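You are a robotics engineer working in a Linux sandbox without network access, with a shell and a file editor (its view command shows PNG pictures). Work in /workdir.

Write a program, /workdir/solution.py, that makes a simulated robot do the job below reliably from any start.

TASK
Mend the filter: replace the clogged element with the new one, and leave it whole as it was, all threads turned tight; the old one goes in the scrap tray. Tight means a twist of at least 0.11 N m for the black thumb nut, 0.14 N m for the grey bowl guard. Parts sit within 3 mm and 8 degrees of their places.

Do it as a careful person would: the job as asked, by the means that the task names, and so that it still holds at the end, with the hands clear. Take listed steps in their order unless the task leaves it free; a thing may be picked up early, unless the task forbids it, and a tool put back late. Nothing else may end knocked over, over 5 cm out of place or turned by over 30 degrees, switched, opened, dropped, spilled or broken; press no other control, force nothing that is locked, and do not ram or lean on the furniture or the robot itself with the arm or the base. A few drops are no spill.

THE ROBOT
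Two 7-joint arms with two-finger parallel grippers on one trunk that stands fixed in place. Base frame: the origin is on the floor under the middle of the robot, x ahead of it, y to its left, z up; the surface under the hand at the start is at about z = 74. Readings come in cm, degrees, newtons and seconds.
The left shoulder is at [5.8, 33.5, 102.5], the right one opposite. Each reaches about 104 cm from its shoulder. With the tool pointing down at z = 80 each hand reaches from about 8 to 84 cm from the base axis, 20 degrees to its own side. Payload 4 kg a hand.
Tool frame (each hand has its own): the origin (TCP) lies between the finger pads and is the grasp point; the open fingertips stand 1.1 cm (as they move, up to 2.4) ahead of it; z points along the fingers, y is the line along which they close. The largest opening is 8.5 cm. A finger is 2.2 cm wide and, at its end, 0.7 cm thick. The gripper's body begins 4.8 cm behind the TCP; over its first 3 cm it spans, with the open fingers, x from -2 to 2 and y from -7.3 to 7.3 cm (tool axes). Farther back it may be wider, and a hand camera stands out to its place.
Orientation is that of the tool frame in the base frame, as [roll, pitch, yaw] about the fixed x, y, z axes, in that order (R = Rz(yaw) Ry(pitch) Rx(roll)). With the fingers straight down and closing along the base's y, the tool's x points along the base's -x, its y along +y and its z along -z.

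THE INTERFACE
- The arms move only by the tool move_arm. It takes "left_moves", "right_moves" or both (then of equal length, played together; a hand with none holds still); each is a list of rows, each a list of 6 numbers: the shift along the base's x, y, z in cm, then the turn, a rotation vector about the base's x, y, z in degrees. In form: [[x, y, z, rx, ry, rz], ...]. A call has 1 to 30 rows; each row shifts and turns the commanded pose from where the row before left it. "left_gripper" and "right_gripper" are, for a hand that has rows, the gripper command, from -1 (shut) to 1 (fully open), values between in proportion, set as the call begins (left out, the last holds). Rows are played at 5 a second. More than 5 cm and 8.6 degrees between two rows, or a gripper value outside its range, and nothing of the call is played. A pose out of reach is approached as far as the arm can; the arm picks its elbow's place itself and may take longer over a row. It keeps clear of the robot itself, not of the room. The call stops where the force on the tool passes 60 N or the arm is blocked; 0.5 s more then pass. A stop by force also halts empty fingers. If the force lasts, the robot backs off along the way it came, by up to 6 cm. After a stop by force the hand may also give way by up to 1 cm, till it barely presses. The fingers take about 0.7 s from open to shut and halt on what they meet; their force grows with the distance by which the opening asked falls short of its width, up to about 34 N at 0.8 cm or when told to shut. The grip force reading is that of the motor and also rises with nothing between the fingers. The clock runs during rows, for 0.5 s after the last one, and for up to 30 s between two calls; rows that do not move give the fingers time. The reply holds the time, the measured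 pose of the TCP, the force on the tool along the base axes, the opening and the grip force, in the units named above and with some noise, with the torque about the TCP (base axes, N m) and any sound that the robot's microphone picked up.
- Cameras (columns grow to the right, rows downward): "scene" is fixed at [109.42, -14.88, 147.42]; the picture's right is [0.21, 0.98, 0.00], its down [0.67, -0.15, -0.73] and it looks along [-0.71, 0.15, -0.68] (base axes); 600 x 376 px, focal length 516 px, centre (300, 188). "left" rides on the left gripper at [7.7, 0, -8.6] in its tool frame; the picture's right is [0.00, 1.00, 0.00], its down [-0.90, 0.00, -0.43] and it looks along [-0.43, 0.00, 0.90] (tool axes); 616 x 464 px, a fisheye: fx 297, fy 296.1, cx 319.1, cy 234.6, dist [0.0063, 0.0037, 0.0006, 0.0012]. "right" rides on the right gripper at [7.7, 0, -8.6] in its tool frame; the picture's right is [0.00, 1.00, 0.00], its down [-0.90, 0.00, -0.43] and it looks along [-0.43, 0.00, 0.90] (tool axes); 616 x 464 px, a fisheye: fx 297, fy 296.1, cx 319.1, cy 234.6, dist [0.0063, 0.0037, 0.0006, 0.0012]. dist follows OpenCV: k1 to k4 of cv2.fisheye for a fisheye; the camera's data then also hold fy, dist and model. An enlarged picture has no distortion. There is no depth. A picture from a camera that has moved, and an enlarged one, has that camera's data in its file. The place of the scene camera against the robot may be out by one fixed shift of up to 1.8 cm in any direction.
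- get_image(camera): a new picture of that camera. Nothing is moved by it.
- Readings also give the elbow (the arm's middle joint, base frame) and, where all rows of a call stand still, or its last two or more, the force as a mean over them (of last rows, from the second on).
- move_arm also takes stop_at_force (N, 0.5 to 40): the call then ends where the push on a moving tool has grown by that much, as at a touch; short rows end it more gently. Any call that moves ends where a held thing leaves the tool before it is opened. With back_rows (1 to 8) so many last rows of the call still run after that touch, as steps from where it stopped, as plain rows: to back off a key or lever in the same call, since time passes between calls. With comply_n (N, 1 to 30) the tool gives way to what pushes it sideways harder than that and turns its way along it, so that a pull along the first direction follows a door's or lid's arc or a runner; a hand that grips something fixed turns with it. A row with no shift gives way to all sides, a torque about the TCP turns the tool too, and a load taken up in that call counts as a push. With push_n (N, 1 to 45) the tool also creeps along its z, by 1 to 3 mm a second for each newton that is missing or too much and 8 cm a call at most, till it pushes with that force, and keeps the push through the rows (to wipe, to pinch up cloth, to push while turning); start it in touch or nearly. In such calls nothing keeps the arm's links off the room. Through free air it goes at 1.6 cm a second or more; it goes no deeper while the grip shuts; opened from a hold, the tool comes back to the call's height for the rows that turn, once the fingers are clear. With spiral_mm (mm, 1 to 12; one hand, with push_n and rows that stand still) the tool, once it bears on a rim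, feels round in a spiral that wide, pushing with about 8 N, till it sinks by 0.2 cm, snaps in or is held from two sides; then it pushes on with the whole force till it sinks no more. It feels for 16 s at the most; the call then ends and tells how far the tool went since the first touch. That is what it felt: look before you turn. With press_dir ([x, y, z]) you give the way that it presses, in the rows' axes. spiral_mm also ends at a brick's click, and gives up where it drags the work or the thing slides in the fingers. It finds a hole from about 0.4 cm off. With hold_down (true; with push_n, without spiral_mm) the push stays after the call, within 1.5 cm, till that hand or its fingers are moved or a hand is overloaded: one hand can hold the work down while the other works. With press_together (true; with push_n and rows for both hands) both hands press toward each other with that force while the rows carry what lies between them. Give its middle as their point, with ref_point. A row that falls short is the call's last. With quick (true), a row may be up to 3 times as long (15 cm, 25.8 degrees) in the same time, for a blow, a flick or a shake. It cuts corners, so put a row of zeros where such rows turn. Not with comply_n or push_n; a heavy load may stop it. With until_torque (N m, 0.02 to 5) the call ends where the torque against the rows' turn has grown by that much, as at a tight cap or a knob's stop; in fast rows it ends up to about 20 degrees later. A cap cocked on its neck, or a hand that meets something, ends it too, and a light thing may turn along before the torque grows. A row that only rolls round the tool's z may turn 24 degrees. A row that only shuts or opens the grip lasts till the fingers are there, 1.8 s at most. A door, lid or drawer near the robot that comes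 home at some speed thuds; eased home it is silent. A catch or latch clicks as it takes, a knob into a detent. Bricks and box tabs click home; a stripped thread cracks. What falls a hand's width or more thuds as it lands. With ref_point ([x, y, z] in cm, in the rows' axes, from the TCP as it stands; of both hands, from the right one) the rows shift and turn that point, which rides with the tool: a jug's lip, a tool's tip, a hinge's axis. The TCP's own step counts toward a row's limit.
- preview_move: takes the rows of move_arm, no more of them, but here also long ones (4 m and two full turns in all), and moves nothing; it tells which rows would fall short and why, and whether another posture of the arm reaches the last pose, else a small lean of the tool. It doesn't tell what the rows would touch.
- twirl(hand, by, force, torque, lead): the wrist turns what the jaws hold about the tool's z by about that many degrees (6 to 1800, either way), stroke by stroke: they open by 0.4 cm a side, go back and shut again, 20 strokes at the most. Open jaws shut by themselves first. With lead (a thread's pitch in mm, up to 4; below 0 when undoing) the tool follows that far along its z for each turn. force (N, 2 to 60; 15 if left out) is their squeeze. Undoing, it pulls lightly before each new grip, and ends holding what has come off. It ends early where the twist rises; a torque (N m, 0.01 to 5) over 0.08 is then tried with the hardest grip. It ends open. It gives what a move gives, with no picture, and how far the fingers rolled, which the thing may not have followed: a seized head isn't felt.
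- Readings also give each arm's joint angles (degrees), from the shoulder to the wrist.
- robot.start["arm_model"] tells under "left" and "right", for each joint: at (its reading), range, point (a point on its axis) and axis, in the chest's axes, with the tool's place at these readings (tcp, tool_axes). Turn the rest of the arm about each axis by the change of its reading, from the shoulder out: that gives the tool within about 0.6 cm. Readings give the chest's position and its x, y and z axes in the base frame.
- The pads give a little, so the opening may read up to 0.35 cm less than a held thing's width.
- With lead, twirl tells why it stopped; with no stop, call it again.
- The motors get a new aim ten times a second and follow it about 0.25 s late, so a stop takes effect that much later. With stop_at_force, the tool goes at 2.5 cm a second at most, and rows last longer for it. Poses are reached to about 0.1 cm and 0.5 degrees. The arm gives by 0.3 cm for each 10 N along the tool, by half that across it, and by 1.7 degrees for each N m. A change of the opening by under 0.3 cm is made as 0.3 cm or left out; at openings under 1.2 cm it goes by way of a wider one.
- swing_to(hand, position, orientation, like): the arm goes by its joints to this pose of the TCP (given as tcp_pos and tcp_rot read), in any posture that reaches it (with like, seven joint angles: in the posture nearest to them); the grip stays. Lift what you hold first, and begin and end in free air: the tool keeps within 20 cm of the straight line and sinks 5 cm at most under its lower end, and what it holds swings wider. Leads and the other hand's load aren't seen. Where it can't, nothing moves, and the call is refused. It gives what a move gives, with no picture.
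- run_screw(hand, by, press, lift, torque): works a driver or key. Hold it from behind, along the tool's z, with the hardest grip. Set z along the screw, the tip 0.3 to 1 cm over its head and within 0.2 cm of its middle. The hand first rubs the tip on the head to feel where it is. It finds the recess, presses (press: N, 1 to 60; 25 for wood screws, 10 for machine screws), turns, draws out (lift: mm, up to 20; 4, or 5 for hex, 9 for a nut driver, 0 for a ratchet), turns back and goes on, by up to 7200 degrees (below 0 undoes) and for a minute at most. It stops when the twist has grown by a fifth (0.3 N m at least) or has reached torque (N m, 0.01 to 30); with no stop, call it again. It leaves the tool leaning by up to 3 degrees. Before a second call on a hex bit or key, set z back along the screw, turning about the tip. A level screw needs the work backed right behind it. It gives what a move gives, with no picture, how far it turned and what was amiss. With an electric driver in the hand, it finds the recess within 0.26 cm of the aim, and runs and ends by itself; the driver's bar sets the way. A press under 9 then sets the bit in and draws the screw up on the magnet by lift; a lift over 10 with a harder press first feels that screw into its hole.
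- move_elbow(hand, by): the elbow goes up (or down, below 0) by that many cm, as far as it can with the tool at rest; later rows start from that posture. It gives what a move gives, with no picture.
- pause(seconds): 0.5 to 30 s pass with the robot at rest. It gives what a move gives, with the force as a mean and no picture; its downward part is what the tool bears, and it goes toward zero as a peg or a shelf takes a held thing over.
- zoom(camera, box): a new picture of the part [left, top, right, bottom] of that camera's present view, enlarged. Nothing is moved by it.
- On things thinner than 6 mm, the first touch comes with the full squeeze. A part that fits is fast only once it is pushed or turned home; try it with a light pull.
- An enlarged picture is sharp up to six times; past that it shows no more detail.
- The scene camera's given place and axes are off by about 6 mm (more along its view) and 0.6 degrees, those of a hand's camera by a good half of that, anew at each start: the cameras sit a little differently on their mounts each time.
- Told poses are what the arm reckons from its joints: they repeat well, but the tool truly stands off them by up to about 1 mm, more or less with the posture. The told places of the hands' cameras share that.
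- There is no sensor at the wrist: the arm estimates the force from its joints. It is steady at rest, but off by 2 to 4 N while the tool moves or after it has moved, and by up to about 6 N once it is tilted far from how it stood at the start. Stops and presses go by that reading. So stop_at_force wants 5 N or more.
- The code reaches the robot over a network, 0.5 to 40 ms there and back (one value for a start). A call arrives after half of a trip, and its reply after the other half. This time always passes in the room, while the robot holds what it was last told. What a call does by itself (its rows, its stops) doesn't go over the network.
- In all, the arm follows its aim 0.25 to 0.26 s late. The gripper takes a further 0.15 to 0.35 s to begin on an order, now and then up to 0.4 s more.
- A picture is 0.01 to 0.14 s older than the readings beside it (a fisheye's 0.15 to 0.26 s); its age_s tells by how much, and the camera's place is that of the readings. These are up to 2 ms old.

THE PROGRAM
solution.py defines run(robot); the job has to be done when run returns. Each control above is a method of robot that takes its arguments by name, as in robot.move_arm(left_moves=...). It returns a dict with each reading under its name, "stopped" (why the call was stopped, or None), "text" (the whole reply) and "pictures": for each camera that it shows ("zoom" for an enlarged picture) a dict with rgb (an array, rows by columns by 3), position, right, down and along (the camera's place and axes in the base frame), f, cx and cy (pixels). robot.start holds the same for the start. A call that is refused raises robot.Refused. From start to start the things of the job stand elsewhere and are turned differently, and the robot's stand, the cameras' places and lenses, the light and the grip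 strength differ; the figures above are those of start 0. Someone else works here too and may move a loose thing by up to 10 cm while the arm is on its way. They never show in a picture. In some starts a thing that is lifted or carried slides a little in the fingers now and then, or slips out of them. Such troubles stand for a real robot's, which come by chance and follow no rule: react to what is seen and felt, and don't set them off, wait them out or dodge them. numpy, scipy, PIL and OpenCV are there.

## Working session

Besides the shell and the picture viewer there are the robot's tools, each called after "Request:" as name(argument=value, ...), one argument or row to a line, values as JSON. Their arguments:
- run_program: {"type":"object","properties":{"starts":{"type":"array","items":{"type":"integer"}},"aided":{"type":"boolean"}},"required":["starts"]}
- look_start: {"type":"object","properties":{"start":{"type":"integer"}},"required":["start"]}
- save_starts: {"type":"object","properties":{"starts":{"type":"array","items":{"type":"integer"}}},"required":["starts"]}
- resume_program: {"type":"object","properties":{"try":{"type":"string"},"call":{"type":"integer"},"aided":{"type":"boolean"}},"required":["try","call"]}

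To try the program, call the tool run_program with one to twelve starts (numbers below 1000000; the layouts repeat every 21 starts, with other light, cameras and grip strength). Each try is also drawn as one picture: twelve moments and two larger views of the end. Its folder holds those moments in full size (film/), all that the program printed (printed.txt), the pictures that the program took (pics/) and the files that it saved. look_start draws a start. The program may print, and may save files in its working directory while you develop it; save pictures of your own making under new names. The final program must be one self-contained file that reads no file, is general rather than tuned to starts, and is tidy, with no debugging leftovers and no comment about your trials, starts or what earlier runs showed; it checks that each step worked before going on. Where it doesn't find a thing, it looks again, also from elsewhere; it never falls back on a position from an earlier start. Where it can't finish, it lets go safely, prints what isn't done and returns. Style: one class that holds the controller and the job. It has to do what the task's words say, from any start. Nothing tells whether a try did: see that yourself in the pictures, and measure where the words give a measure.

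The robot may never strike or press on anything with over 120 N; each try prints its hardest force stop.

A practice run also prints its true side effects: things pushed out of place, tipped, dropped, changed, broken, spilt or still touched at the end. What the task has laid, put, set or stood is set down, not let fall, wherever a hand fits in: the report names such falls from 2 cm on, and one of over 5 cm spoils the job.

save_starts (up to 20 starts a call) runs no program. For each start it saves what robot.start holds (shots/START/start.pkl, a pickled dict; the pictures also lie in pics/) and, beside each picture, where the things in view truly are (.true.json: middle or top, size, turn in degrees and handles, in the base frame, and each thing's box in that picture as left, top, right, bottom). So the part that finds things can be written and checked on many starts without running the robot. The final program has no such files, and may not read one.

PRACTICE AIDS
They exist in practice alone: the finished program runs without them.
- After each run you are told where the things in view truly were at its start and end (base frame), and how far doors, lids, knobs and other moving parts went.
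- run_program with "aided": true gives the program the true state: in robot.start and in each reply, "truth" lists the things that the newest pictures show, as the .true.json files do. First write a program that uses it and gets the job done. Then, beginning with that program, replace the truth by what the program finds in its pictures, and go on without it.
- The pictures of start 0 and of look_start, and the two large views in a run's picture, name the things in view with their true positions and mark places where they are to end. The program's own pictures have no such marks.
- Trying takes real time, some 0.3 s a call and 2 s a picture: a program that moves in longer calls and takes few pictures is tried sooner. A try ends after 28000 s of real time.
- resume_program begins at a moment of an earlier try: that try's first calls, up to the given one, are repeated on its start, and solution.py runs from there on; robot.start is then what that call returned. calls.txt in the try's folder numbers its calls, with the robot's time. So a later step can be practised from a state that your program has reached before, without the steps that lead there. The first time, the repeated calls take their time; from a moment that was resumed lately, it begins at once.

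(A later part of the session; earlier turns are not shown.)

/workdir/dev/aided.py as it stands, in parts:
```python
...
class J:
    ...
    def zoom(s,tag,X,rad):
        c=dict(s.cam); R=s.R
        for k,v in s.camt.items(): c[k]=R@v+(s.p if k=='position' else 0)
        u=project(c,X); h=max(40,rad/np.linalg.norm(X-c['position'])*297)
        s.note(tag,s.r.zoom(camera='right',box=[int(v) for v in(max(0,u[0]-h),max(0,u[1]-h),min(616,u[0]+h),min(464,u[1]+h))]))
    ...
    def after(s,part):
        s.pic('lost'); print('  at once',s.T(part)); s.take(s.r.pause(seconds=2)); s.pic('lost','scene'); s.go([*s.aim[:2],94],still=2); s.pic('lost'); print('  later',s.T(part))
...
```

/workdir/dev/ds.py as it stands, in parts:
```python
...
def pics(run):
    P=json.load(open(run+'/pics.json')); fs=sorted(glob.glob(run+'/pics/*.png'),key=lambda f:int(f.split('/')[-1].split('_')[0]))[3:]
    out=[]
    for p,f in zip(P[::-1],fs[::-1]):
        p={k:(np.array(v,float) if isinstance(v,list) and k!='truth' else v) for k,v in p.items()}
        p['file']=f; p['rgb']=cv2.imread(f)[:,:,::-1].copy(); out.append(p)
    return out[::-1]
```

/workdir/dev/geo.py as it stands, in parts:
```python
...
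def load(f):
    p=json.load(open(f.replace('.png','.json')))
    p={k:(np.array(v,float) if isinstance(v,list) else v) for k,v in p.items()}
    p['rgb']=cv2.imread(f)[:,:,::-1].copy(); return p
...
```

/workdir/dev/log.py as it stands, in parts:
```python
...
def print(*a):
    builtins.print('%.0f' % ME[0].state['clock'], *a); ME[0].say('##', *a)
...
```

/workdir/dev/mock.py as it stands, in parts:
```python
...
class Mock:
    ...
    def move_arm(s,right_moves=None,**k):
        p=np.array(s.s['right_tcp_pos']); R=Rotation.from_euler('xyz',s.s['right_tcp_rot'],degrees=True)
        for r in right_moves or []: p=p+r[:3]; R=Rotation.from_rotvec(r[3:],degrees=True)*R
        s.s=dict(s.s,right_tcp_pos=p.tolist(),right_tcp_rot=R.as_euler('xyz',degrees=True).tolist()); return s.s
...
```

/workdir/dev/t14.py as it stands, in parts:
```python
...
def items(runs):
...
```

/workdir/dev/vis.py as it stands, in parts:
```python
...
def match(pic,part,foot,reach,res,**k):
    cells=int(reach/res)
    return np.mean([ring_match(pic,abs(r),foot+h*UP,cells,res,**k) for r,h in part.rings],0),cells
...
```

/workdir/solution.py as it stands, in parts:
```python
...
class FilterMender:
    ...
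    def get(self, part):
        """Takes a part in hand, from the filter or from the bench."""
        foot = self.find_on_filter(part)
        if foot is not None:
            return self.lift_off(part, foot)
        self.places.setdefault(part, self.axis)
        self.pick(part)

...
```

```bash
cd /workdir && cat dev/base.py | head -75; cat shots/4/*scene*.true.json 2>/dev/null | head -c 1500; ls shots | head -3; ls shots/4
```

```text
import numpy as np, cv2, pickle
from scipy.spatial.transform import Rotation as Rot

def down(yaw):
    c,s=np.cos(np.radians(yaw)),np.sin(np.radians(yaw))
    return np.array([[c,s,0],[s,-c,0],[0,0,-1.]])

class B:
    def __init__(s,robot):
        s.r=robot; s.last=robot.start; s.truth={}; s.note(robot.start); s.n=0
    def note(s,r):
        if 'right_tcp_pos' in r: s.last=r
        for t in r.get('truth') or []:
            if 'centre' in t: s.truth[t['name']]=t
        return r
    @property
    def p(s): return np.array(s.last['right_tcp_pos'],float)
    @property
    def R(s): return Rot.from_euler('xyz',s.last['right_tcp_rot'],degrees=True).as_matrix()
    @property
    def yaw(s):
        R=s.R; y=np.degrees(np.arctan2(R[1,0],R[0,0]))
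        return y+360 if y<-140 else y
    def st(s,tag=''):
        r=s.last
        print(tag,'t',r['clock'],'p',r['right_tcp_pos'],'rot',r['right_tcp_rot'],'F',r['right_force'],'T',r['right_wrist_torque'],'w',r['right_grip_width'],r['right_finger_force'],'j',r['right_joint angles'],r['stopped'])
    def mv(s,rows,**k):
        r=s.note(s.r.move_arm(right_moves=[list(map(float,x)) for x in rows],**k)); return r
    def go(s,p,yaw=None,step=4.0,**k):
        d=np.array(p,float)-s.p
        if yaw is None: yaw=s.yaw
        dy=yaw-s.yaw
        fix=Rot.from_matrix(down(s.yaw)@s.R.T).as_rotvec(degrees=True)
        n=int(max(1,np.ceil(np.linalg.norm(d)/step),np.ceil(abs(dy)/8)))
        rows=[[*(d/n),0,0,dy/n] for i in range(n)]
        rows[0][3]+=fix[0]; rows[0][4]+=fix[1]
        while rows:
            r=s.mv(rows[:30],**k); rows=rows[30:]
        return r
    def grip(s,w,**k):
        return s.mv([[0]*6],right_gripper=float(np.clip(w/8.5*2-1,-1,1)),**k)
    def pic(s,cam='right'):
        r=s.note(s.r.get_image(camera=cam)); return r['pictures'][cam]
    def zoom(s,box,cam='right'):
        r=s.note(s.r.zoom(camera=cam,box=[int(b) for b in box])); return r['pictures']['zoom']
    def proj(s,p,X):
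        d=np.array(X)-p['position']; x,y,z=d@p['right'],d@p['down'],d@p['along']
        if p.get('model')=='fisheye':
            r=np.hypot(x,y); th=np.arctan2(r,z); k=p['dist']
            t=th*(1+k[0]*th**2+k[1]*th**4+k[2]*th**6+k[3]*th**8)
            return np.array([p['cx']+p['f']*t*x/r,p['cy']+p['fy']*t*y/r])
        return np.array([p['cx']+p['f']*x/z,p['cy']+p['f']*y/z])
    def zs(s,X,h=40):
        u=s.proj(s.r.start['pictures']['scene'] if 'scene' in s.r.start['pictures'] else s.pic('scene'),X)
        return s.zoom([max(0,u[0]-h*1.6),max(0,u[1]-h),min(600,u[0]+h*1.6),min(376,u[1]+h)],'scene')
    def tw(s,**k):
        r=s.note(s.r.twirl(hand='right',**k))
        print('TWIRL',k,{a:b for a,b in r.items() if not a.startswith(('left','right_','chest','text','truth','pictures'))}); s.st('  '); return r
    def tr(s,*names):
        for n,t in s.truth.items():
            if any(k in n for k in names): print('   TRUE',n,t['centre'],t['tilt'],t['foot_top_z'])
    def zh(s,X,h=80):
        p=s.pic(); u=s.proj(p,X)
        return s.zoom([u[0]-h,u[1]-h,u[0]+h,u[1]+h])
    def zs(s,X,h=40):
        if not hasattr(s,'sc'): s.sc=s.pic('scene')
        u=s.proj(s.sc,X)
        return s.zoom([max(0,u[0]-h*1.6),max(0,u[1]-h),min(600,u[0]+h*1.6),min(376,u[1]+h)],'scene')
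    def sh(s,tag=''):
        r=s.last
        print(tag,'t',r['clock'],'p',r['right_tcp_pos'],'yaw %.0f'%s.yaw,'F',r['right_force'],'Tz',r['right_wrist_torque'][2],'w',r['right_grip_width'],r['right_finger_force'],r['stopped'] or '',[ (k,v) for k,v in r.items() if 'sound' in k or 'hear' in k] or '')
    @property
    def j7(s): return s.last['right_joint angles'][6]
    def roll(s,deg,dz=0,step=22,**k):
        n=int(max(1,np.ceil(abs(deg)/step)))
0
1
10
pics
start.pkl
```

```bash
cd /workdir && for r in 011 012 013 014 015 016; do echo "=========== $r"; sed -n '/^def run/,$p' runs/${r}_start4/solution.py; echo ---; cut -c1-200 runs/${r}_start4/printed.txt | head -48; done
```

```text
=========== 011
def run(robot):
    b=B(robot)
    b.note(robot.pause(seconds=0.5))
    F=np.array([58.7,-0.7]); u=np.array([.707,-.707]); v=np.array([.707,.707])
    N=F-4*u-14*v; Bf=F+3*u-14*v; T=np.array([46,16.3])
    def put(P,z,name,w):
        b.go([*P,90],step=3); b.go([*P,z+0.8],step=3); b.go([*P,z-0.6],step=0.2,stop_at_force=5); b.sh('down'); b.zh([*P,74.5],60); b.tr(name)
        b.grip(w); b.go([*P,82],step=2); b.zh([*P,74.5],50); b.tr(name); b.go([*P,90])
    put(N,76.55,'nut',3.5)
    b.go([*F,89]); b.zh([*F,84],50); b.zs([*F,83],30)
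    b.grip(4.5); b.go([*F,85.5],step=2); b.go([*F,85.5]); b.grip(0); b.sh('grip'); b.zh([*F,84],60); b.zs([*F,83],30)
    b.go([*F,88],step=0.5); b.sh('up'); b.zh([*F,86],60); b.tr('baffle')
    put(Bf,76.5,'baffle',4.3)
    b.go([*F,89]); b.zh([*F,84],50); b.zs([*F,83],30)
    b.grip(4.0); b.go([*F,83.8],step=2); b.go([*F,83.8]); b.grip(0); b.sh('grip'); b.zh([*F,82],60); b.zs([*F,83],30)
    b.go([*F,89.5],step=0.5); b.sh('up'); b.zh([*F,87],60); b.tr('clog')
    b.go([*F,92]);b.go([*T,92]); b.go([*T,80]); b.go([*T,77.5],step=0.2,stop_at_force=5); b.sh('down'); b.grip(3.6); b.go([*T,92]); b.pic(); b.tr('clog')
    b.go([*F,92]); b.go([*F,89]); b.zh([*F,83],60); b.zs([*F,82],30)
    P=F+14*u-14*v; b.go([*P,89]); b.go([*P,78])
    for w in (0,2.3,3.1,4,4.8,6,8.5):
        b.grip(w); b.go([*P,77.0]); b.go([*P,74.6],step=0.1,stop_at_force=5); b.sh('touch %s'%w); b.go([*P,77.5])
    b.go([*P,90])
---
down t 372.1 p [46.01, -7.78, 76.57] yaw 180 F [-1.3, -0.4, 1.7] Tz 0.12 w 2.29 31.1 stopped in row 7 (right hand): the force on the tool changed by as much as was asked; the commanded pose now lies o
   TRUE black thumb nut [46.0, -7.8, 74.6] 0 [74.0, 75.2]
   TRUE black thumb nut [46.0, -7.8, 74.6] 0 [74.0, 75.2]
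grip t 381.1 p [58.71, -0.71, 85.56] yaw 180 F [-0.3, -0.2, 1.1] Tz 0.09 w 3.01 30.5  
up t 382.7 p [58.75, -0.63, 87.98] yaw 180 F [0.3, 0.4, 0.0] Tz -0.12 w 3.01 31.3  
   TRUE blue baffle [58.7, -0.6, 85.9] 0 [85.4, 86.3]
down t 387.2 p [50.9, -12.69, 76.93] yaw 180 F [-0.3, -1.4, 0.3] Tz 0.13 w 3.01 30.6 stopped in row 5 (right hand): the force on the tool changed by as much as was asked; the commanded pose now lies o
   TRUE blue baffle [50.9, -12.7, 74.5] 0 [74.0, 74.9]
   TRUE blue baffle [50.9, -12.7, 74.4] 0 [74.0, 74.9]
grip t 397.6 p [58.67, -0.69, 83.83] yaw 180 F [-1.2, -1.4, 0.5] Tz 0.03 w 2.39 30.5  
up t 400.6 p [58.74, -0.65, 89.5] yaw 180 F [-1.3, -1.3, 0.0] Tz -0.09 w 2.39 31.3  
   TRUE clogged element [58.7, -0.7, 87.1] 0 [85.5, 88.7]
down t 407.2 p [45.98, 16.36, 78.45] yaw 180 F [-0.7, -2.0, 0.9] Tz 0.05 w 2.39 31.2 stopped in row 12 (right hand): the force on the tool changed by as much as was asked; the commanded pose now lies 
   TRUE clogged element [46.0, 16.3, 76.0] 0 [74.4, 77.6]
touch 0 t 420.0 p [58.76, -20.52, 76.38] yaw 180 F [-1.5, -1.1, 1.0] Tz 0.0 w 0.0 22.0 stopped in row 12 (right hand): the force on the tool changed by as much as was asked; the commanded pose now lie
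touch 2.3 t 424.9 p [58.66, -20.5, 76.43] yaw 180 F [-0.5, 0.1, 2.0] Tz 0.03 w 2.29 0.2 stopped in row 9 (right hand): the force on the tool changed by as much as was asked; the commanded pose now lie
touch 3.1 t 429.9 p [58.66, -20.48, 76.35] yaw 180 F [-0.3, -1.5, 2.1] Tz -0.04 w 3.07 0.0 stopped in row 10 (right hand): the force on the tool changed by as much as was asked; the commanded pose now
touch 4 t 435.2 p [58.68, -20.51, 76.26] yaw 180 F [-2.0, -1.8, 2.3] Tz 0.0 w 4.0 0.1 stopped in row 11 (right hand): the force on the tool changed by as much as was asked; the commanded pose now lies
touch 4.8 t 440.9 p [58.75, -20.5, 76.14] yaw 180 F [-1.1, -1.2, 1.5] Tz 0.12 w 4.8 0.1 stopped in row 13 (right hand): the force on the tool changed by as much as was asked; the commanded pose now li
touch 6 t 447.2 p [58.74, -20.53, 75.91] yaw 180 F [-1.9, -0.6, 1.2] Tz 0.03 w 6.01 0.0 stopped in row 16 (right hand): the force on the tool changed by as much as was asked; the commanded pose now li
touch 8.5 t 455.1 p [58.7, -20.46, 75.11] yaw 180 F [-1.6, -1.5, 2.3] Tz -0.01 w 8.53 0.6 stopped in row 23 (right hand): the force on the tool changed by as much as was asked; the commanded pose now 
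=========== 012
def run(robot):
    b=B(robot)
    b.note(robot.pause(seconds=0.5))
    F=np.array([58.7,-0.7]); u=np.array([.707,-.707]); v=np.array([.707,.707])
    N=F-4*u-14*v; Bf=F+3*u-14*v; E=np.array([64.2,-13.3])
    def get(P,z,w):
        b.grip(w); b.go([*P,90],step=3); b.go([*P,82]); b.zh([*P,76],50); b.go([*P,z],step=2); b.go([*P,z]); b.grip(0); b.sh('grip'); b.go([*P,90.5],step=2); b.go([*F,90.5],step=2)
    def ins(z0,z1,name):
        b.go([*F,z0],step=1); b.go([*F,z0]); b.go([*F,z1],step=0.3,stop_at_force=6); b.sh('in'); b.zs([*F,82],30); b.tr(name)
    get(E,78.0,4.2); ins(89,83.3,'new'); b.grip(3.8); b.go([*F,89]); b.zh([*F,83],50); b.tr('new')
    get(Bf,76.5,4.5); ins(87.8,85.0,'baff'); b.grip(4.4); b.go([*F,89]); b.zh([*F,84],50); b.tr('baff')
    get(N,76.58,3.8); ins(87.8,86.0,'nut'); print(b.truth['black thumb nut'])
---
grip t 467.7 p [64.25, -13.26, 78.02] yaw 180 F [-0.9, -1.6, 0.6] Tz 0.06 w 2.45 31.1  
in t 477.9 p [58.71, -0.73, 83.81] yaw 180 F [-0.7, -1.2, 0.2] Tz -0.03 w 2.45 30.7 stopped in row 20 (right hand): the force on the tool changed by as much as was asked; the commanded pose now lies o
   TRUE new element [58.7, -0.7, 81.4] 0 [79.8, 83.0]
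   TRUE new element [58.6, -0.7, 81.4] 0 [79.8, 83.0]
grip t 487.6 p [50.94, -12.77, 76.49] yaw 180 F [-1.8, -0.7, -0.1] Tz -0.07 w 3.01 30.5  
in t 496.8 p [58.73, -0.73, 85.5] yaw 180 F [-0.7, -1.2, 0.5] Tz -0.05 w 3.01 30.5 stopped in row 10 (right hand): the force on the tool changed by as much as was asked; the commanded pose now lies on
   TRUE blue baffle [58.7, -0.8, 83.5] 0 [83.0, 83.9]
   TRUE blue baffle [58.7, -0.8, 83.4] 0 [83.0, 83.9]
grip t 505.6 p [46.0, -7.78, 76.55] yaw 180 F [-1.3, -0.7, -0.2] Tz -0.08 w 2.29 31.3  
in t 512.9 p [58.7, -0.7, 87.05] yaw 180 F [-1.0, -1.7, 1.2] Tz 0.0 w 2.29 30.5 stopped in row 4 (right hand): the force on the tool changed by as much as was asked; the commanded pose now lies on the
   TRUE black thumb nut [58.7, -0.7, 85.1] 0 [84.5, 85.7]
{'name': 'black thumb nut', 'centre': [58.7, -0.7, 85.1], 'size': [2.3, 2.3, 1.2], 'yaw': 123.0, 'tilt': 0, 'foot_top_z': [84.5, 85.7]}
=========== 013
def run(robot):
    b=B(robot)
    b.note(robot.pause(seconds=0.5))
    F=np.array([58.7,-0.7])
    z=87.0
    for s in range(7):
        if s:
            b.grip(3.4); b.mv([[0,0,0,0,0,20]]*15); b.go([*F,z],180); b.grip(0)
        else: b.mv([[0,0,-0.1,0,0,0]])
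        b.sh('grip')
        r=b.mv([[0,0,-0.1*20/360,0,0,-20]]*15,until_torque=0.08); b.sh(' turn')
        b.zs([*F,83],30); print(b.truth['black thumb nut'])
        z-=0.083
---
grip t 514.6 p [58.71, -0.69, 87.06] yaw 180 F [-1.1, -1.8, 2.9] Tz 0.0 w 2.29 30.9  
 turn t 516.3 p [58.71, -0.7, 87.04] yaw 147 F [1.3, -2.2, 1.9] Tz 0.02 w 2.29 30.6 stopped in row 2 (right hand): the torque grew by the amount asked; the commanded pose is now the measured one 
{'name': 'black thumb nut', 'centre': [58.7, -0.7, 85.1], 'size': [2.3, 2.3, 1.2], 'yaw': 90.0, 'tilt': 0, 'foot_top_z': [84.5, 85.7]}
grip t 522.8 p [58.68, -0.71, 87.05] yaw -117 F [-3.1, -0.7, 0.8] Tz 0.06 w 2.29 31.3  
 turn t 527.6 p [58.69, -0.7, 86.93] yaw -57 F [-1.5, -1.5, 2.6] Tz -0.03 w 2.29 30.9  
{'name': 'black thumb nut', 'centre': [58.7, -0.7, 85.0], 'size': [2.3, 2.3, 1.2], 'yaw': 149.0, 'tilt': 0, 'foot_top_z': [84.4, 85.6]}
grip t 536.1 p [58.68, -0.72, 86.87] yaw -117 F [-4.5, 1.1, 1.5] Tz 0.0 w 2.29 30.5  
 turn t 538.6 p [58.68, -0.7, 86.86] yaw 180 F [-2.3, -0.1, 0.0] Tz 0.03 w 2.29 30.7 stopped in row 5 (right hand): the torque grew by the amount asked; the commanded pose is now the measured one 
{'name': 'black thumb nut', 'centre': [58.7, -0.7, 85.0], 'size': [2.3, 2.3, 1.2], 'yaw': 85.0, 'tilt': 0, 'foot_top_z': [84.4, 85.6]}
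grip t 546.1 p [58.57, -0.95, 86.78] yaw -116 F [-3.5, -0.3, -0.4] Tz 0.01 w 2.29 30.9  
 turn t 547.1 p [58.53, -0.92, 86.78] yaw -127 F [-0.8, -1.4, 1.2] Tz 0.04 w 2.29 30.6 stopped in row 2 (right hand): the torque grew by the amount asked; the commanded pose is now the measured one 
{'name': 'black thumb nut', 'centre': [58.7, -0.7, 85.0], 'size': [2.3, 2.3, 1.2], 'yaw': 74.0, 'tilt': 0, 'foot_top_z': [84.4, 85.6]}
grip t 551.9 p [58.58, -0.93, 86.76] yaw -117 F [2.0, -1.1, 0.4] Tz 0.06 w 2.23 31.0  
 turn t 557.3 p [58.8, -0.92, 86.7] yaw -57 F [2.7, 1.2, 0.8] Tz 0.09 w 2.23 30.5  
{'name': 'black thumb nut', 'centre': [58.7, -0.7, 84.9], 'size': [2.3, 2.3, 1.2], 'yaw': 137.0, 'tilt': 0, 'foot_top_z': [84.3, 85.5]}
grip t 566.0 p [58.51, -1.03, 86.54] yaw -117 F [0.1, -0.6, -0.2] Tz -0.07 w 2.23 31.2  
 turn t 566.9 p [58.47, -1.01, 86.54] yaw -124 F [-1.2, -0.1, 0.5] Tz -0.03 w 2.23 30.9 stopped in row 2 (right hand): the torque grew by the amount asked; the commanded pose is now the measured one 
{'name': 'black thumb nut', 'centre': [58.7, -0.7, 84.9], 'size': [2.3, 2.3, 1.2], 'yaw': 130.0, 'tilt': 0, 'foot_top_z': [84.3, 85.5]}
grip t 571.7 p [58.52, -1.04, 86.52] yaw -117 F [-0.6, -0.1, 0.6] Tz 0.01 w 2.29 31.0  
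 turn t 573.1 p [58.35, -0.86, 86.51] yaw 205 F [-1.6, -0.3, 0.0] Tz -0.15 w 2.29 30.9 stopped in row 3 (right hand): the torque grew by the amount asked; the commanded pose is now the measured one 
{'name': 'black thumb nut', 'centre': [58.7, -0.7, 84.9], 'size': [2.3, 2.3, 1.2], 'yaw': 92.0, 'tilt': 0, 'foot_top_z': [84.3, 85.5]}
=========== 014
def run(robot):
    b=B(robot)
    b.note(robot.pause(seconds=0.5))
    F=np.array([58.7,-0.7])
    z=87.0
    for s in range(7):
        if s:
            b.grip(3.4); b.roll(290); b.fix([*F,z]); b.grip(0)
        else: b.mv([[0,0,-0.1,0,0,0]])
        b.sh('grip %s'%b.j7)
        r=b.roll(-290,-0.08); b.sh(' turn %s'%b.j7)
        z-=0.08
    b.zs([*F,83],30); print(b.truth['black thumb nut'])
    b.grip(3.4); b.roll(290); b.fix([*F,z+0.03]); b.grip(0)
    for i in range(29):
        b.roll(-10); b.sh(' fine'); 
        if i%2: b.zs([*F,83],30); print(b.truth['black thumb nut']['yaw'],b.truth['black thumb nut']['centre'],b.truth['blue baffle']['yaw'])
---
grip 115.0 t 514.6 p [58.71, -0.69, 87.06] yaw 180 F [-1.1, -1.8, 3.1] Tz -0.01 w 2.29 30.9  
 turn -113.2 t 519.3 p [58.68, -0.65, 86.96] yaw -110 F [-0.6, -1.7, 2.3] Tz -0.01 w 2.29 30.9  
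grip 120.0 t 527.3 p [58.64, -0.67, 86.88] yaw 180 F [-0.5, -1.2, 0.6] Tz -0.04 w 2.23 31.2  
 turn -111.5 t 532.2 p [58.66, -0.75, 86.81] yaw -110 F [-2.1, -4.5, 2.3] Tz -0.04 w 2.2 31.3  
grip 119.5 t 540.1 p [58.65, -0.7, 86.82] yaw 180 F [-0.5, -2.3, 0.4] Tz 0.03 w 2.29 30.5  
 turn -114.4 t 545.0 p [58.66, -0.73, 86.73] yaw -110 F [-0.4, -2.9, 4.1] Tz 0.02 w 2.29 30.8  
grip 119.1 t 553.3 p [58.6, -0.7, 86.75] yaw 180 F [-1.4, 1.0, -0.4] Tz 0.05 w 2.29 30.9  
 turn -114.0 t 558.2 p [58.66, -0.77, 86.67] yaw -110 F [0.1, -0.6, -0.6] Tz 0.13 w 2.29 30.8  
grip 119.5 t 566.4 p [58.63, -0.69, 86.73] yaw 180 F [-1.5, -1.0, -0.4] Tz -0.03 w 2.23 30.3  
 turn -114.4 t 571.3 p [58.68, -0.76, 86.63] yaw -110 F [-0.6, -3.1, 2.8] Tz -0.03 w 2.2 30.8  
grip 122.7 t 579.4 p [58.67, -0.71, 86.59] yaw 180 F [0.5, -1.8, 0.1] Tz -0.03 w 2.29 30.8  
 turn -116.3 t 584.3 p [58.67, -0.72, 86.51] yaw -110 F [-2.8, -2.5, 3.8] Tz 0.04 w 2.29 30.2  
grip 124.1 t 592.6 p [58.74, -0.68, 86.52] yaw 180 F [-0.8, 0.0, 0.3] Tz -0.12 w 2.29 30.9  
 turn -113.0 t 597.5 p [58.7, -0.65, 86.46] yaw -110 F [-1.0, -1.7, 2.3] Tz -0.06 w 2.29 31.1  
{'name': 'black thumb nut', 'centre': [58.7, -0.7, 84.5], 'size': [2.3, 2.3, 1.2], 'yaw': -106.0, 'tilt': 0, 'foot_top_z': [83.9, 85.1]}
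 fine t 606.2 p [58.7, -0.68, 86.49] yaw 170 F [-1.1, -2.6, 0.6] Tz -0.01 w 2.23 31.3  
 fine t 606.9 p [58.7, -0.68, 86.48] yaw 160 F [0.3, -1.6, 0.3] Tz -0.01 w 2.23 30.5  
-125.0 [58.7, -0.7, 84.5] -45.0
 fine t 607.7 p [58.7, -0.67, 86.48] yaw 150 F [0.5, -0.2, -0.2] Tz -0.07 w 2.23 30.6  
 fine t 608.4 p [58.7, -0.67, 86.48] yaw 140 F [-1.5, -1.9, 0.1] Tz 0.02 w 2.23 30.9  
-146.0 [58.7, -0.7, 84.5] -45.0
 fine t 609.1 p [58.71, -0.67, 86.47] yaw 130 F [-0.8, -0.6, 1.4] Tz -0.1 w 2.23 30.9  
 fine t 609.9 p [58.71, -0.67, 86.47] yaw 120 F [-1.2, -1.3, 0.9] Tz 0.08 w 2.23 30.8  
-166.0 [58.7, -0.7, 84.5] -45.0
 fine t 610.6 p [58.71, -0.67, 86.47] yaw 110 F [-2.2, -0.9, 0.2] Tz -0.03 w 2.23 30.8  
 fine t 611.3 p [58.71, -0.67, 86.47] yaw 100 F [-1.0, -0.4, 1.1] Tz -0.06 w 2.23 31.1  
174.0 [58.7, -0.7, 84.5] -45.0
 fine t 612.0 p [58.71, -0.67, 86.46] yaw 90 F [-0.5, -1.2, 0.1] Tz -0.02 w 2.23 30.7  
 fine t 612.9 p [58.72, -0.68, 86.46] yaw 80 F [-1.4, -1.1, -0.1] Tz -0.04 w 2.23 30.9  
154.0 [58.7, -0.7, 84.5] -45.0
 fine t 613.6 p [58.72, -0.68, 86.46] yaw 70 F [-1.0, -1.0, 0.7] Tz -0.02 w 2.23 30.8  
 fine t 614.3 p [58.72, -0.68, 86.45] yaw 60 F [-0.3, -1.0, -0.8] Tz 0.01 w 2.2 30.2  
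135.0 [58.7, -0.7, 84.5] -45.0
 fine t 615.0 p [58.72, -0.69, 86.45] yaw 50 F [0.4, -0.9, -0.5] Tz 0.12 w 2.2 31.0  
 fine t 616.5 p [58.72, -0.69, 86.45] yaw 40 F [0.6, -0.2, 0.3] Tz 0.09 w 2.2 31.0  
115.0 [58.7, -0.7, 84.5] -45.0
 fine t 617.3 p [58.71, -0.69, 86.46] yaw 31 F [-0.9, -0.2, 0.6] Tz 0.2 w 2.23 30.9  
 fine t 618.0 p [58.71, -0.69, 86.46] yaw 21 F [-0.3, -2.2, 0.0] Tz 0.15 w 2.29 31.1  
102.0 [58.7, -0.7, 84.5] -45.0
 fine t 618.7 p [58.72, -0.69, 86.48] yaw 10 F [-0.7, -1.5, 0.8] Tz 0.16 w 2.29 31.0  
 fine t 619.5 p [58.71, -0.7, 86.51] yaw 0 F [0.1, -0.1, 0.1] Tz 0.05 w 2.23 30.6  
102.0 [58.7, -0.7, 84.5] -45.0
 fine t 620.2 p [58.71, -0.7, 86.52] yaw -9 F [-1.5, -0.8, -0.6] Tz 0.13 w 2.29 30.6  
 fine t 620.9 p [58.71, -0.69, 86.54] yaw -19 F [-0.5, -0.9, 0.0] Tz 0.22 w 2.29 30.9  
102.0 [58.7, -0.7, 84.5] -45.0
 fine t 622.4 p [58.7, -0.72, 86.56] yaw -30 F [-2.9, -3.9, 1.6] Tz -0.02 w 2.23 31.1  
 fine t 623.1 p [58.69, -0.7, 86.54] yaw -39 F [-0.8, -2.7, 1.7] Tz 0.33 w 2.29 30.5  
101.0 [58.7, -0.7, 84.5] -45.0
=========== 015
def run(robot):
    b=B(robot)
    b.note(robot.pause(seconds=0.5))
    F=np.array([58.7,-0.7])
    b.sh()
    for tq in (0.12,0.16,0.25,0.5):
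        r=b.tw(by=360,force=30,torque=tq,lead=1); print(r['text'][r['text'].find('chest axes'):])
        b.zs([*F,83],30); print(b.truth['black thumb nut']['yaw'],b.truth['black thumb nut']['centre'])
        b.go([*F,86.48])
---
 t 606.5 p [58.69, -0.68, 86.49] yaw 180 F [-0.9, -3.9, 1.2] Tz 0.11 w 2.23 30.9  
TWIRL {'by': 360, 'force': 30, 'torque': 0.12, 'lead': 1} {'stopped': 'the twist at the wrist rose to the torque asked for', 'clock': 622.7, 'fingers rolled': 122.0, 'strokes': 3}
   t 622.7 p [58.71, -0.75, 86.52] rot [-179.8, 0.2, 103.8] F [-0.8, -0.1, 0.6] T [0.12, -0.14, 0.04] w 3.44 0.1 j [12.4, 59.8, -49.7, 59.4, 42.6, 77.3, 49.1] the twist at the wrist rose to the torque
chest axes: [[1.0, 0.0, 0.0], [0.0, 1.0, 0.0], [0.0, 0.0, 1.0]]
fingers rolled: 122.0
strokes: 3
stopped: the twist at the wrist rose to the torque asked for
119.0 [58.7, -0.7, 84.5]
TWIRL {'by': 360, 'force': 30, 'torque': 0.16, 'lead': 1} {'stopped': 'the twist at the wrist rose to the torque asked for', 'clock': 635.8, 'fingers rolled': 2.0, 'strokes': 2}
   t 635.8 p [58.71, -0.7, 86.47] rot [-179.8, -0.3, 102.3] F [-1.9, -0.8, 0.0] T [0.2, -0.29, -0.01] w 3.44 0.0 j [12.4, 59.5, -49.0, 59.5, 41.5, 76.7, 48.1] the twist at the wrist rose to the torque
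chest axes: [[1.0, 0.0, 0.0], [0.0, 1.0, 0.0], [0.0, 0.0, 1.0]]
fingers rolled: 2.0
strokes: 2
stopped: the twist at the wrist rose to the torque asked for
117.0 [58.7, -0.7, 84.5]
TWIRL {'by': 360, 'force': 30, 'torque': 0.25, 'lead': 1} {'stopped': 'the twist at the wrist rose to the torque asked for', 'clock': 648.9, 'fingers rolled': 1.0, 'strokes': 2}
   t 648.9 p [58.7, -0.75, 86.51] rot [180.0, -0.3, 90.3] F [-1.6, -2.0, -0.5] T [0.39, -0.23, -0.03] w 3.44 0.1 j [13.1, 58.3, -46.0, 60.0, 39.1, 75.3, 37.2] the twist at the wrist rose to the torque
chest axes: [[1.0, 0.0, 0.0], [0.0, 1.0, 0.0], [0.0, 0.0, 1.0]]
fingers rolled: 1.0
strokes: 2
stopped: the twist at the wrist rose to the torque asked for
106.0 [58.7, -0.7, 84.5]
TWIRL {'by': 360, 'force': 30, 'torque': 0.5, 'lead': 1} {'stopped': None, 'clock': 675.5, 'fingers rolled': 360.0, 'strokes': 3}
   t 675.5 p [58.57, -0.66, 86.42] rot [-180.0, 0.1, -90.0] F [-0.1, -1.4, 0.0] T [0.21, 0.01, 0.03] w 3.44 0.1 j [36.4, 50.7, 11.0, 61.6, -9.3, 68.4, -115.9] None
chest axes: [[1.0, 0.0, 0.0], [0.0, 1.0, 0.0], [0.0, 0.0, 1.0]]
fingers rolled: 360.0
strokes: 3
100.0 [58.7, -0.7, 84.5]
=========== 016
def run(robot):
    b=B(robot)
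    b.note(robot.pause(seconds=0.5))
    F=np.array([58.7,-0.7]); u=np.array([.707,-.707]); v=np.array([.707,.707])
    G=np.array([46.74,5.75]); C=np.array([39.57,-1.41])
    b.go([*F,92]); b.go([*C,92],180); b.grip(6); b.go([*C,80.6],step=2); b.go([*C,80.6]); b.grip(0); b.sh('grip')
    b.go([*C,93],step=2); b.go([*F,93],step=2); b.go([*F,93]); b.go([*F,87],step=0.6,stop_at_force=6); b.sh('in'); b.zs([*F,82],30)
    b.go([*F,84.5],step=0.3,stop_at_force=6); b.sh('in'); b.zs([*F,82],30); b.tr('cover')
    b.grip(6); b.go([*F,92]); b.zh([*F,86]); b.tr('cover')
    b.grip(7); b.go([*G,92]); b.go([*G,80.9],step=2); b.go([*G,80.9]); b.grip(0); b.sh('grip')
    b.go([*G,95.5],step=2); b.go([*F,95.5],step=2); b.go([*F,95.5]); b.go([*F,88],step=0.6,stop_at_force=6); b.sh('in')
    b.go([*F,85],step=0.3,stop_at_force=6); b.sh('in'); b.zs([*F,82],40); print(b.truth['grey bowl guard'])
    z=b.p[2]-0.05
    b.mv([[0,0,-0.1,0,0,0]])
    for s in range(4):
        if s:
            b.grip(6); b.roll(290); b.fix([*F,z]); b.grip(0)
        b.sh('grip')
        for k in range(5 if s<2 else 10):
            a=58 if s<2 else 29
            b.roll(-a,-0.15*a/360)
            if s>=2: b.zs([*F,83],40)
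            b.sh(' turn %s'%b.truth['grey bowl guard']['yaw'])
        b.zs([*F,83],40); print(b.truth['grey bowl guard']['yaw'],b.truth['grey bowl guard']['centre'])
        z-=0.12
    print(b.last['text'][-200:])
---
grip t 691.4 p [39.61, -1.35, 80.66] yaw 180 F [-2.0, -2.1, 3.8] Tz -0.05 w 4.0 31.0  
in t 699.6 p [58.73, -0.76, 86.88] yaw 180 F [-0.6, -1.1, -0.6] Tz -0.02 w 3.97 30.2  
in t 701.8 p [58.74, -0.63, 85.26] yaw 180 F [-0.4, -1.7, 1.5] Tz 0.01 w 3.97 29.4 stopped in row 8 (right hand): the force on the tool changed by as much as was asked; the commanded pose now lies on 
   TRUE clear filter cover [58.7, -0.6, 83.0] 0 [78.6, 87.4]
   TRUE clear filter cover [58.7, -0.6, 83.0] 0 [78.6, 87.4]
grip t 712.2 p [46.72, 5.75, 80.97] yaw 180 F [-0.2, -1.7, 2.9] Tz 0.01 w 4.77 30.7  
in t 720.7 p [58.67, -0.69, 87.9] yaw 180 F [-0.8, -1.2, -0.5] Tz 0.06 w 4.77 30.1  
in t 723.0 p [58.65, -0.69, 86.14] yaw 180 F [-0.1, 0.1, 1.4] Tz -0.01 w 4.77 31.3 stopped in row 9 (right hand): the force on the tool changed by as much as was asked; the commanded pose now lies on 
{'name': 'grey bowl guard', 'centre': [58.7, -0.7, 83.1], 'size': [5.6, 5.6, 7.8], 'yaw': 138.0, 'tilt': 0, 'foot_top_z': [79.2, 87.0]}
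grip t 723.8 p [58.65, -0.69, 86.14] yaw 180 F [-0.5, -0.5, 3.4] Tz -0.01 w 4.77 30.6  
 turn 80.0 t 725.0 p [58.67, -0.68, 86.1] yaw 122 F [-2.3, -2.2, 2.8] Tz -0.02 w 4.77 30.4  
 turn 22.0 t 726.2 p [58.69, -0.68, 86.1] yaw 64 F [-1.4, -0.8, 2.1] Tz -0.17 w 4.77 30.8  
 turn -35.0 t 727.5 p [58.7, -0.69, 86.07] yaw 6 F [-1.4, -2.6, 3.2] Tz 0.01 w 4.77 31.0  
 turn -93.0 t 729.0 p [58.71, -0.7, 86.02] yaw -52 F [0.3, 0.0, 2.4] Tz 0.01 w 4.77 30.6  
 turn -151.0 t 730.6 p [58.69, -0.7, 85.98] yaw -110 F [-0.9, -1.6, 3.9] Tz 0.09 w 4.77 30.4  
-151.0 [58.7, -0.7, 82.9]
grip t 739.8 p [58.77, -0.67, 85.96] yaw 180 F [-0.4, -1.9, 0.7] Tz 0.08 w 4.77 30.0  
 turn 151.0 t 741.0 p [58.73, -0.75, 85.91] yaw 122 F [-0.5, -1.7, 1.4] Tz -0.05 w 4.77 30.4  
 turn 93.0 t 742.2 p [58.67, -0.76, 85.89] yaw 64 F [-4.6, -1.0, 0.4] Tz 0.07 w 4.77 30.2  
 turn 35.0 t 743.5 p [58.62, -0.69, 85.84] yaw 6 F [-5.3, -3.4, 0.2] Tz 0.02 w 4.77 30.7  
 turn -23.0 t 745.0 p [58.65, -0.65, 85.81] yaw -52 F [-4.7, -1.8, -0.2] Tz 0.06 w 4.77 30.1  
 turn -81.0 t 747.3 p [58.73, -0.62, 85.79] yaw -110 F [-2.0, 3.1, 0.5] Tz 0.04 w 4.77 30.9  
-81.0 [58.7, -0.7, 82.8]
grip t 756.6 p [58.59, -0.71, 85.8] yaw 180 F [-2.2, -1.6, 1.0] Tz 0.02 w 4.77 30.7  
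 turn -110.0 t 757.5 p [58.62, -0.67, 85.79] yaw 151 F [-3.0, -0.6, 0.4] Tz -0.07 w 4.77 30.7  
 turn -139.0 t 758.5 p [58.65, -0.63, 85.77] yaw 122 F [-1.5, 2.3, 0.5] Tz 0.03 w 4.77 30.7  
 turn -168.0 t 759.5 p [58.69, -0.61, 85.76] yaw 93 F [0.1, 3.3, -0.2] Tz -0.03 w 4.77 30.6  
 turn 163.0 t 760.4 p [58.72, -0.62, 85.73] yaw 64 F [1.2, 3.0, 0.9] Tz -0.11 w 4.77 30.9  
 turn 137.0 t 761.3 p [58.71, -0.68, 85.72] yaw 36 F [-1.4, -0.3, 1.0] Tz 0.22 w 4.77 30.8  
 turn 136.0 t 762.4 p [58.68, -0.69, 85.74] yaw 7 F [-2.1, -1.0, 1.6] Tz 0.47 w 4.77 29.5  
 turn 136.0 t 763.4 p [58.65, -0.67, 85.68] yaw -22 F [-1.1, -0.1, 1.1] Tz 0.37 w 4.77 30.7  
 turn 136.0 t 764.4 p [58.69, -0.68, 85.65] yaw -52 F [-0.6, 1.0, 0.7] Tz 0.18 w 4.71 30.7  
 turn 136.0 t 765.5 p [58.68, -0.6, 85.68] yaw -80 F [-1.1, -0.6, 0.5] Tz 0.53 w 4.77 30.1  
 turn 136.0 t 766.5 p [58.7, -0.66, 85.64] yaw -109 F [-1.9, -0.5, 3.3] Tz 0.34 w 4.77 30.9  
136.0 [58.7, -0.7, 82.7]
grip t 775.1 p [58.68, -0.7, 85.77] yaw 180 F [-0.8, -0.2, 0.5] Tz -0.01 w 4.77 30.7  
 turn 136.0 t 776.0 p [58.56, -0.61, 85.68] yaw 151 F [-0.5, 1.0, 0.6] Tz 0.11 w 4.77 29.9  
 turn 136.0 t 777.0 p [58.66, -0.63, 85.66] yaw 123 F [0.7, 1.1, 0.2] Tz 0.54 w 4.71 28.7  
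 turn 136.0 t 777.9 p [58.71, -0.78, 85.66] yaw 94 F [-0.8, -1.4, 0.6] Tz 0.26 w 4.77 31.1  
 turn 136.0 t 778.9 p [58.65, -0.8, 85.7] yaw 64 F [-0.8, -3.0, -0.4] Tz 0.21 w 4.77 30.1  
 turn 136.0 t 779.8 p [58.6, -0.77, 85.7] yaw 36 F [-1.4, -3.3, 0.3] Tz 0.14 w 4.77 30.1  
 turn 136.0 t 780.8 p [58.55, -0.7, 85.66] yaw 7 F [-0.3, -2.8, -0.4] Tz 0.59 w 4.77 29.7  
 turn 136.0 t 781.9 p [58.6, -0.67, 85.68] yaw -23 F [0.7, -0.4, 3.0] Tz 0.35 w 4.77 31.1  
 turn 136.0 t 782.9 p [58.7, -0.69, 85.6] yaw -52 F [0.0, 1.8, 1.7] Tz 0.19 w 4.71 29.7  
 turn 136.0 t 783.9 p [58.69, -0.66, 85.59] yaw -80 F [0.7, 0.8, 0.6] Tz 0.51 w 4.77 30.8  
 turn 136.0 t 785.0 p [58.69, -0.72, 85.55] yaw -109 F [2.8, -0.1, 1.6] Tz 0.44 w 4.77 30.2  
136.0 [58.7, -0.7, 82.7]
t_elbow: [27.1, 1.0, 115.61]
```

```bash
cd /workdir && cat > dev/t23.py <<'EOF'
import json, glob, re, os
import numpy as np
for d in sorted(glob.glob('/workdir/runs/0[23]*')):
    f = d + '/pics.json'
    if not os.path.exists(f) or not os.path.exists(d + '/dev.txt'): continue
    P = json.load(open(f))
    if not P or not P[0].get('truth'): continue
    L = open(d + '/dev.txt').read().split('\n')
    src = open(d + '/solution.py').read()
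    tq = re.findall(r'\(0\.[12], [26], (0\.\d+)\)', src)
    out = []
    for l in L:
        m = re.match(r'\s*([\d.]+) tighten (thumb nut|bowl guard).*->(.*)', l)
        if not m: continue
        t, name = float(m[1]), m[2]
        seq = [(p['clock'], x['yaw'], x['centre'][2]) for p in P for x in p['truth'] or [] if name in x['name'] and 'yaw' in x]
        before = [s for s in seq if s[0] < t]; after = [s for s in seq if s[0] >= t]
        if before and after:
            out.append('%s %4d (z %.1f->%.1f) %s' % (name[-5:], (after[0][1] - before[-1][1] + 180) % 360 - 180, before[-1][2], after[0][2], m[3].split('),')[-1]))
    print(os.path.basename(d), tq, ' | '.join(out))
EOF
python3 dev/t23.py
```

```text
020_start1 ['0.24', '0.18'] 
020_start17 ['0.24', '0.18'] b nut   -6 (z 85.1->84.5)  53.0, 2) 
020_start2 ['0.24', '0.18'] 
020_start7 ['0.24', '0.18'] 
022_start21 ['0.24', '0.18'] b nut  -10 (z 85.1->84.5)  42.0, 2) 
022_start22 ['0.24', '0.18'] 
022_start23 ['0.24', '0.18'] 
022_start24 ['0.24', '0.18'] b nut  -12 (z 85.1->84.5)  185.0, 3) 
022_start25 ['0.24', '0.18'] 
022_start26 ['0.24', '0.18'] 
022_start27 ['0.24', '0.18'] 
022_start28 ['0.24', '0.18'] b nut  -11 (z 85.1->84.5)  42.0, 2) 
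022_start29 ['0.24', '0.18'] 
022_start30 ['0.24', '0.18'] 
023_start29 ['0.24', '0.18'] 
023_start31 ['0.24', '0.18'] b nut   -8 (z 85.1->84.5)  42.0, 2)  | guard    1 (z 83.1->82.7)  32.0, 2) 
023_start32 ['0.24', '0.18'] b nut  -19 (z 85.1->84.5)  70.0, 3) 
023_start33 ['0.24', '0.18'] 
023_start34 ['0.24', '0.18'] 
023_start35 ['0.24', '0.18'] b nut  -12 (z 85.1->84.5)  42.0, 2)  | guard   -1 (z 83.1->82.7)  41.0, 2) 
023_start36 ['0.24', '0.18'] 
023_start37 ['0.24', '0.18'] 
023_start38 ['0.24', '0.18'] 
023_start39 ['0.24', '0.18'] 
023_start40 ['0.24', '0.18'] 
023_start41 ['0.24', '0.18'] b nut  -19 (z 85.1->84.5)  71.0, 3)  | guard    1 (z 83.1->82.7)  41.0, 2) 
024_start29 ['0.24', '0.18'] 
024_start34 ['0.24', '0.18'] 
026_start29 ['0.24', '0.18'] b nut   -9 (z 85.1->84.5)  42.0, 2)  | guard    0 (z 83.1->82.7)  41.0, 2) 
026_start34 ['0.24', '0.18'] b nut   -8 (z 85.1->84.5)  42.0, 2)  | guard    0 (z 83.1->82.7)  32.0, 2) 
026_start42 ['0.24', '0.18'] b nut  -17 (z 85.1->84.5)  42.0, 2)  | guard    2 (z 83.1->82.7)  31.0, 2) 
026_start43 ['0.24', '0.18'] b nut   -8 (z 85.1->84.5)  41.0, 2)  | guard    1 (z 83.1->82.7)  41.0, 2) 
028_start110 ['0.24', '0.18'] 
028_start38 ['0.24', '0.18'] 
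028_start39 ['0.24', '0.18'] b nut  -12 (z 85.1->84.5)  61.0, 3)  | guard    2 (z 83.1->82.7)  41.0, 2) 
028_start40 ['0.24', '0.18'] b nut   -9 (z 85.1->84.5)  193.0, 3)  | guard    2 (z 83.1->82.7)  31.0, 2) 
028_start44 ['0.24', '0.18'] b nut   -7 (z 85.1->84.5)  96.0, 3)  | guard    1 (z 83.1->82.7)  42.0, 2) 
028_start45 ['0.24', '0.18'] b nut  -13 (z 85.1->84.5)  42.0, 2)  | guard    1 (z 83.1->82.7)  41.0, 2) 
028_start46 ['0.24', '0.18'] 
028_start47 ['0.24', '0.18'] b nut  -11 (z 85.1->84.5)  41.0, 2) 
028_start48 ['0.24', '0.18'] b nut   -6 (z 85.1->84.5)  42.0, 2)  | guard    4 (z 83.1->82.7)  32.0, 2) 
028_start49 ['0.24', '0.18'] b nut   -9 (z 85.1->84.5)  41.0, 2)  | guard    2 (z 83.1->82.7)  41.0, 2) 
028_start50 ['0.24', '0.18'] b nut   -8 (z 85.1->84.5)  324.0, 4)  | guard    2 (z 83.1->82.7)  31.0, 2) 
028_start51 ['0.24', '0.18'] 
029_start46 ['0.24', '0.18'] 
029_start47 ['0.24', '0.18'] 
029_start51 ['0.24', '0.18'] b nut  -10 (z 85.1->84.5)  116.0, 3)  | guard    3 (z 83.1->82.7)  42.0, 2) 
029_start52 ['0.24', '0.18'] b nut  -14 (z 85.1->84.5)  194.0, 3) 
029_start53 ['0.24', '0.18'] b nut   -8 (z 85.1->84.5)  42.0, 2)  | guard    0 (z 83.1->82.7)  41.0, 2) 
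029_start54 ['0.24', '0.18'] b nut  -15 (z 85.1->84.5)  42.0, 2)  | guard    1 (z 83.1->82.7)  42.0, 2) 
029_start55 ['0.24', '0.18'] b nut   -7 (z 85.1->84.5)  254.0, 4)  | guard    1 (z 83.1->82.7)  42.0, 2) 
029_start56 ['0.24', '0.18'] b nut  -16 (z 85.1->84.5)  42.0, 2)  | guard    2 (z 83.1->82.7)  41.0, 2) 
029_start57 ['0.24', '0.18'] 
029_start58 ['0.24', '0.18'] b nut   -7 (z 85.1->84.5)  139.0, 3)  | guard    1 (z 83.1->82.7)  41.0, 2) 
029_start59 ['0.24', '0.18'] b nut  -13 (z 85.1->84.5)  42.0, 2)  | guard    1 (z 83.1->82.7)  32.0, 2) 
029_start60 ['0.24', '0.18'] b nut   -8 (z 85.1->84.5)  255.0, 4) 
030_start55 ['0.24', '0.18'] 
030_start61 ['0.24', '0.18'] 
030_start62 ['0.24', '0.18'] 
030_start63 ['0.24', '0.18'] 
030_start64 ['0.24', '0.18'] 
030_start65 ['0.24', '0.18'] 
030_start66 ['0.24', '0.18'] 
030_start67 ['0.24', '0.18'] 
030_start68 ['0.24', '0.18'] 
030_start69 ['0.24', '0.18'] 
030_start70 ['0.24', '0.18'] 
030_start71 ['0.24', '0.18'] 
031_start52 ['0.24', '0.18'] b nut  -10 (z 85.1->84.5)  42.0, 2)  | guard    1 (z 83.1->82.7)  32.0, 2) 
031_start73 ['0.24', '0.18'] b nut   -8 (z 85.1->84.5)  42.0, 2) 
031_start76 ['0.24', '0.18'] b nut  -17 (z 85.1->84.5)  69.0, 3)  | guard    3 (z 83.1->82.7)  41.0, 2) 
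031_start77 ['0.24', '0.18'] b nut   -9 (z 85.1->84.5)  42.0, 2)  | guard    2 (z 83.1->82.7)  31.0, 2) 
```

```bash
cd /workdir && cat > dev/x8.py <<'EOF'


def run(robot):
    s = robot.start
    nut = s['right_grip_width'] < 5
    name = 'thumb nut' if nut else 'bowl guard'
    def yaw():
        r = robot.zoom(camera='right', box=[240, 170, 400, 330])
        return [(t['yaw'], t['centre'][2]) for t in r.get('truth') or [] if name in t['name']]
    def read(n=14):
        T = []
        for _ in range(n):
            r = robot.move_arm(right_moves=[[0]*6]); T.append(r['right_wrist_torque'][2])
        return r, np.mean(T), np.std(T)
    def step(a, n=14):
        r0 = robot.move_arm(right_moves=[[0, 0, 0, 0, 0, a]])
        r, m, sd = read(n)
        print('%5.1f hand %7.1f Tz first %5.2f mean %6.3f sd %.3f' % (a, r['right_tcp_rot'][2], r0['right_wrist_torque'][2], m, sd), yaw(), r0['stopped'] or '', [v for k, v in r0.items() if 'sound' in k or 'hear' in k])
    print('open fingers'); step(2); step(2); step(-2); step(-2)
    robot.move_arm(right_moves=[[0]*6], right_gripper=-1); print('gripped'); step(0)
    for a in ([1.5] * 4 + [3] * 4 + [8] * 4) if nut else ([0.7] * 6 + [3] * 3 + [8] * 3): step(a)
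    print('tighten')
    for a in ([-8] * 3 + [-3] * 16) if nut else ([-8] * 2 + [-3] * 4 + [-1] * 10): step(a)
EOF
cat dev/main.py dev/x8.py > solution.py
```

```text
(no output)
```

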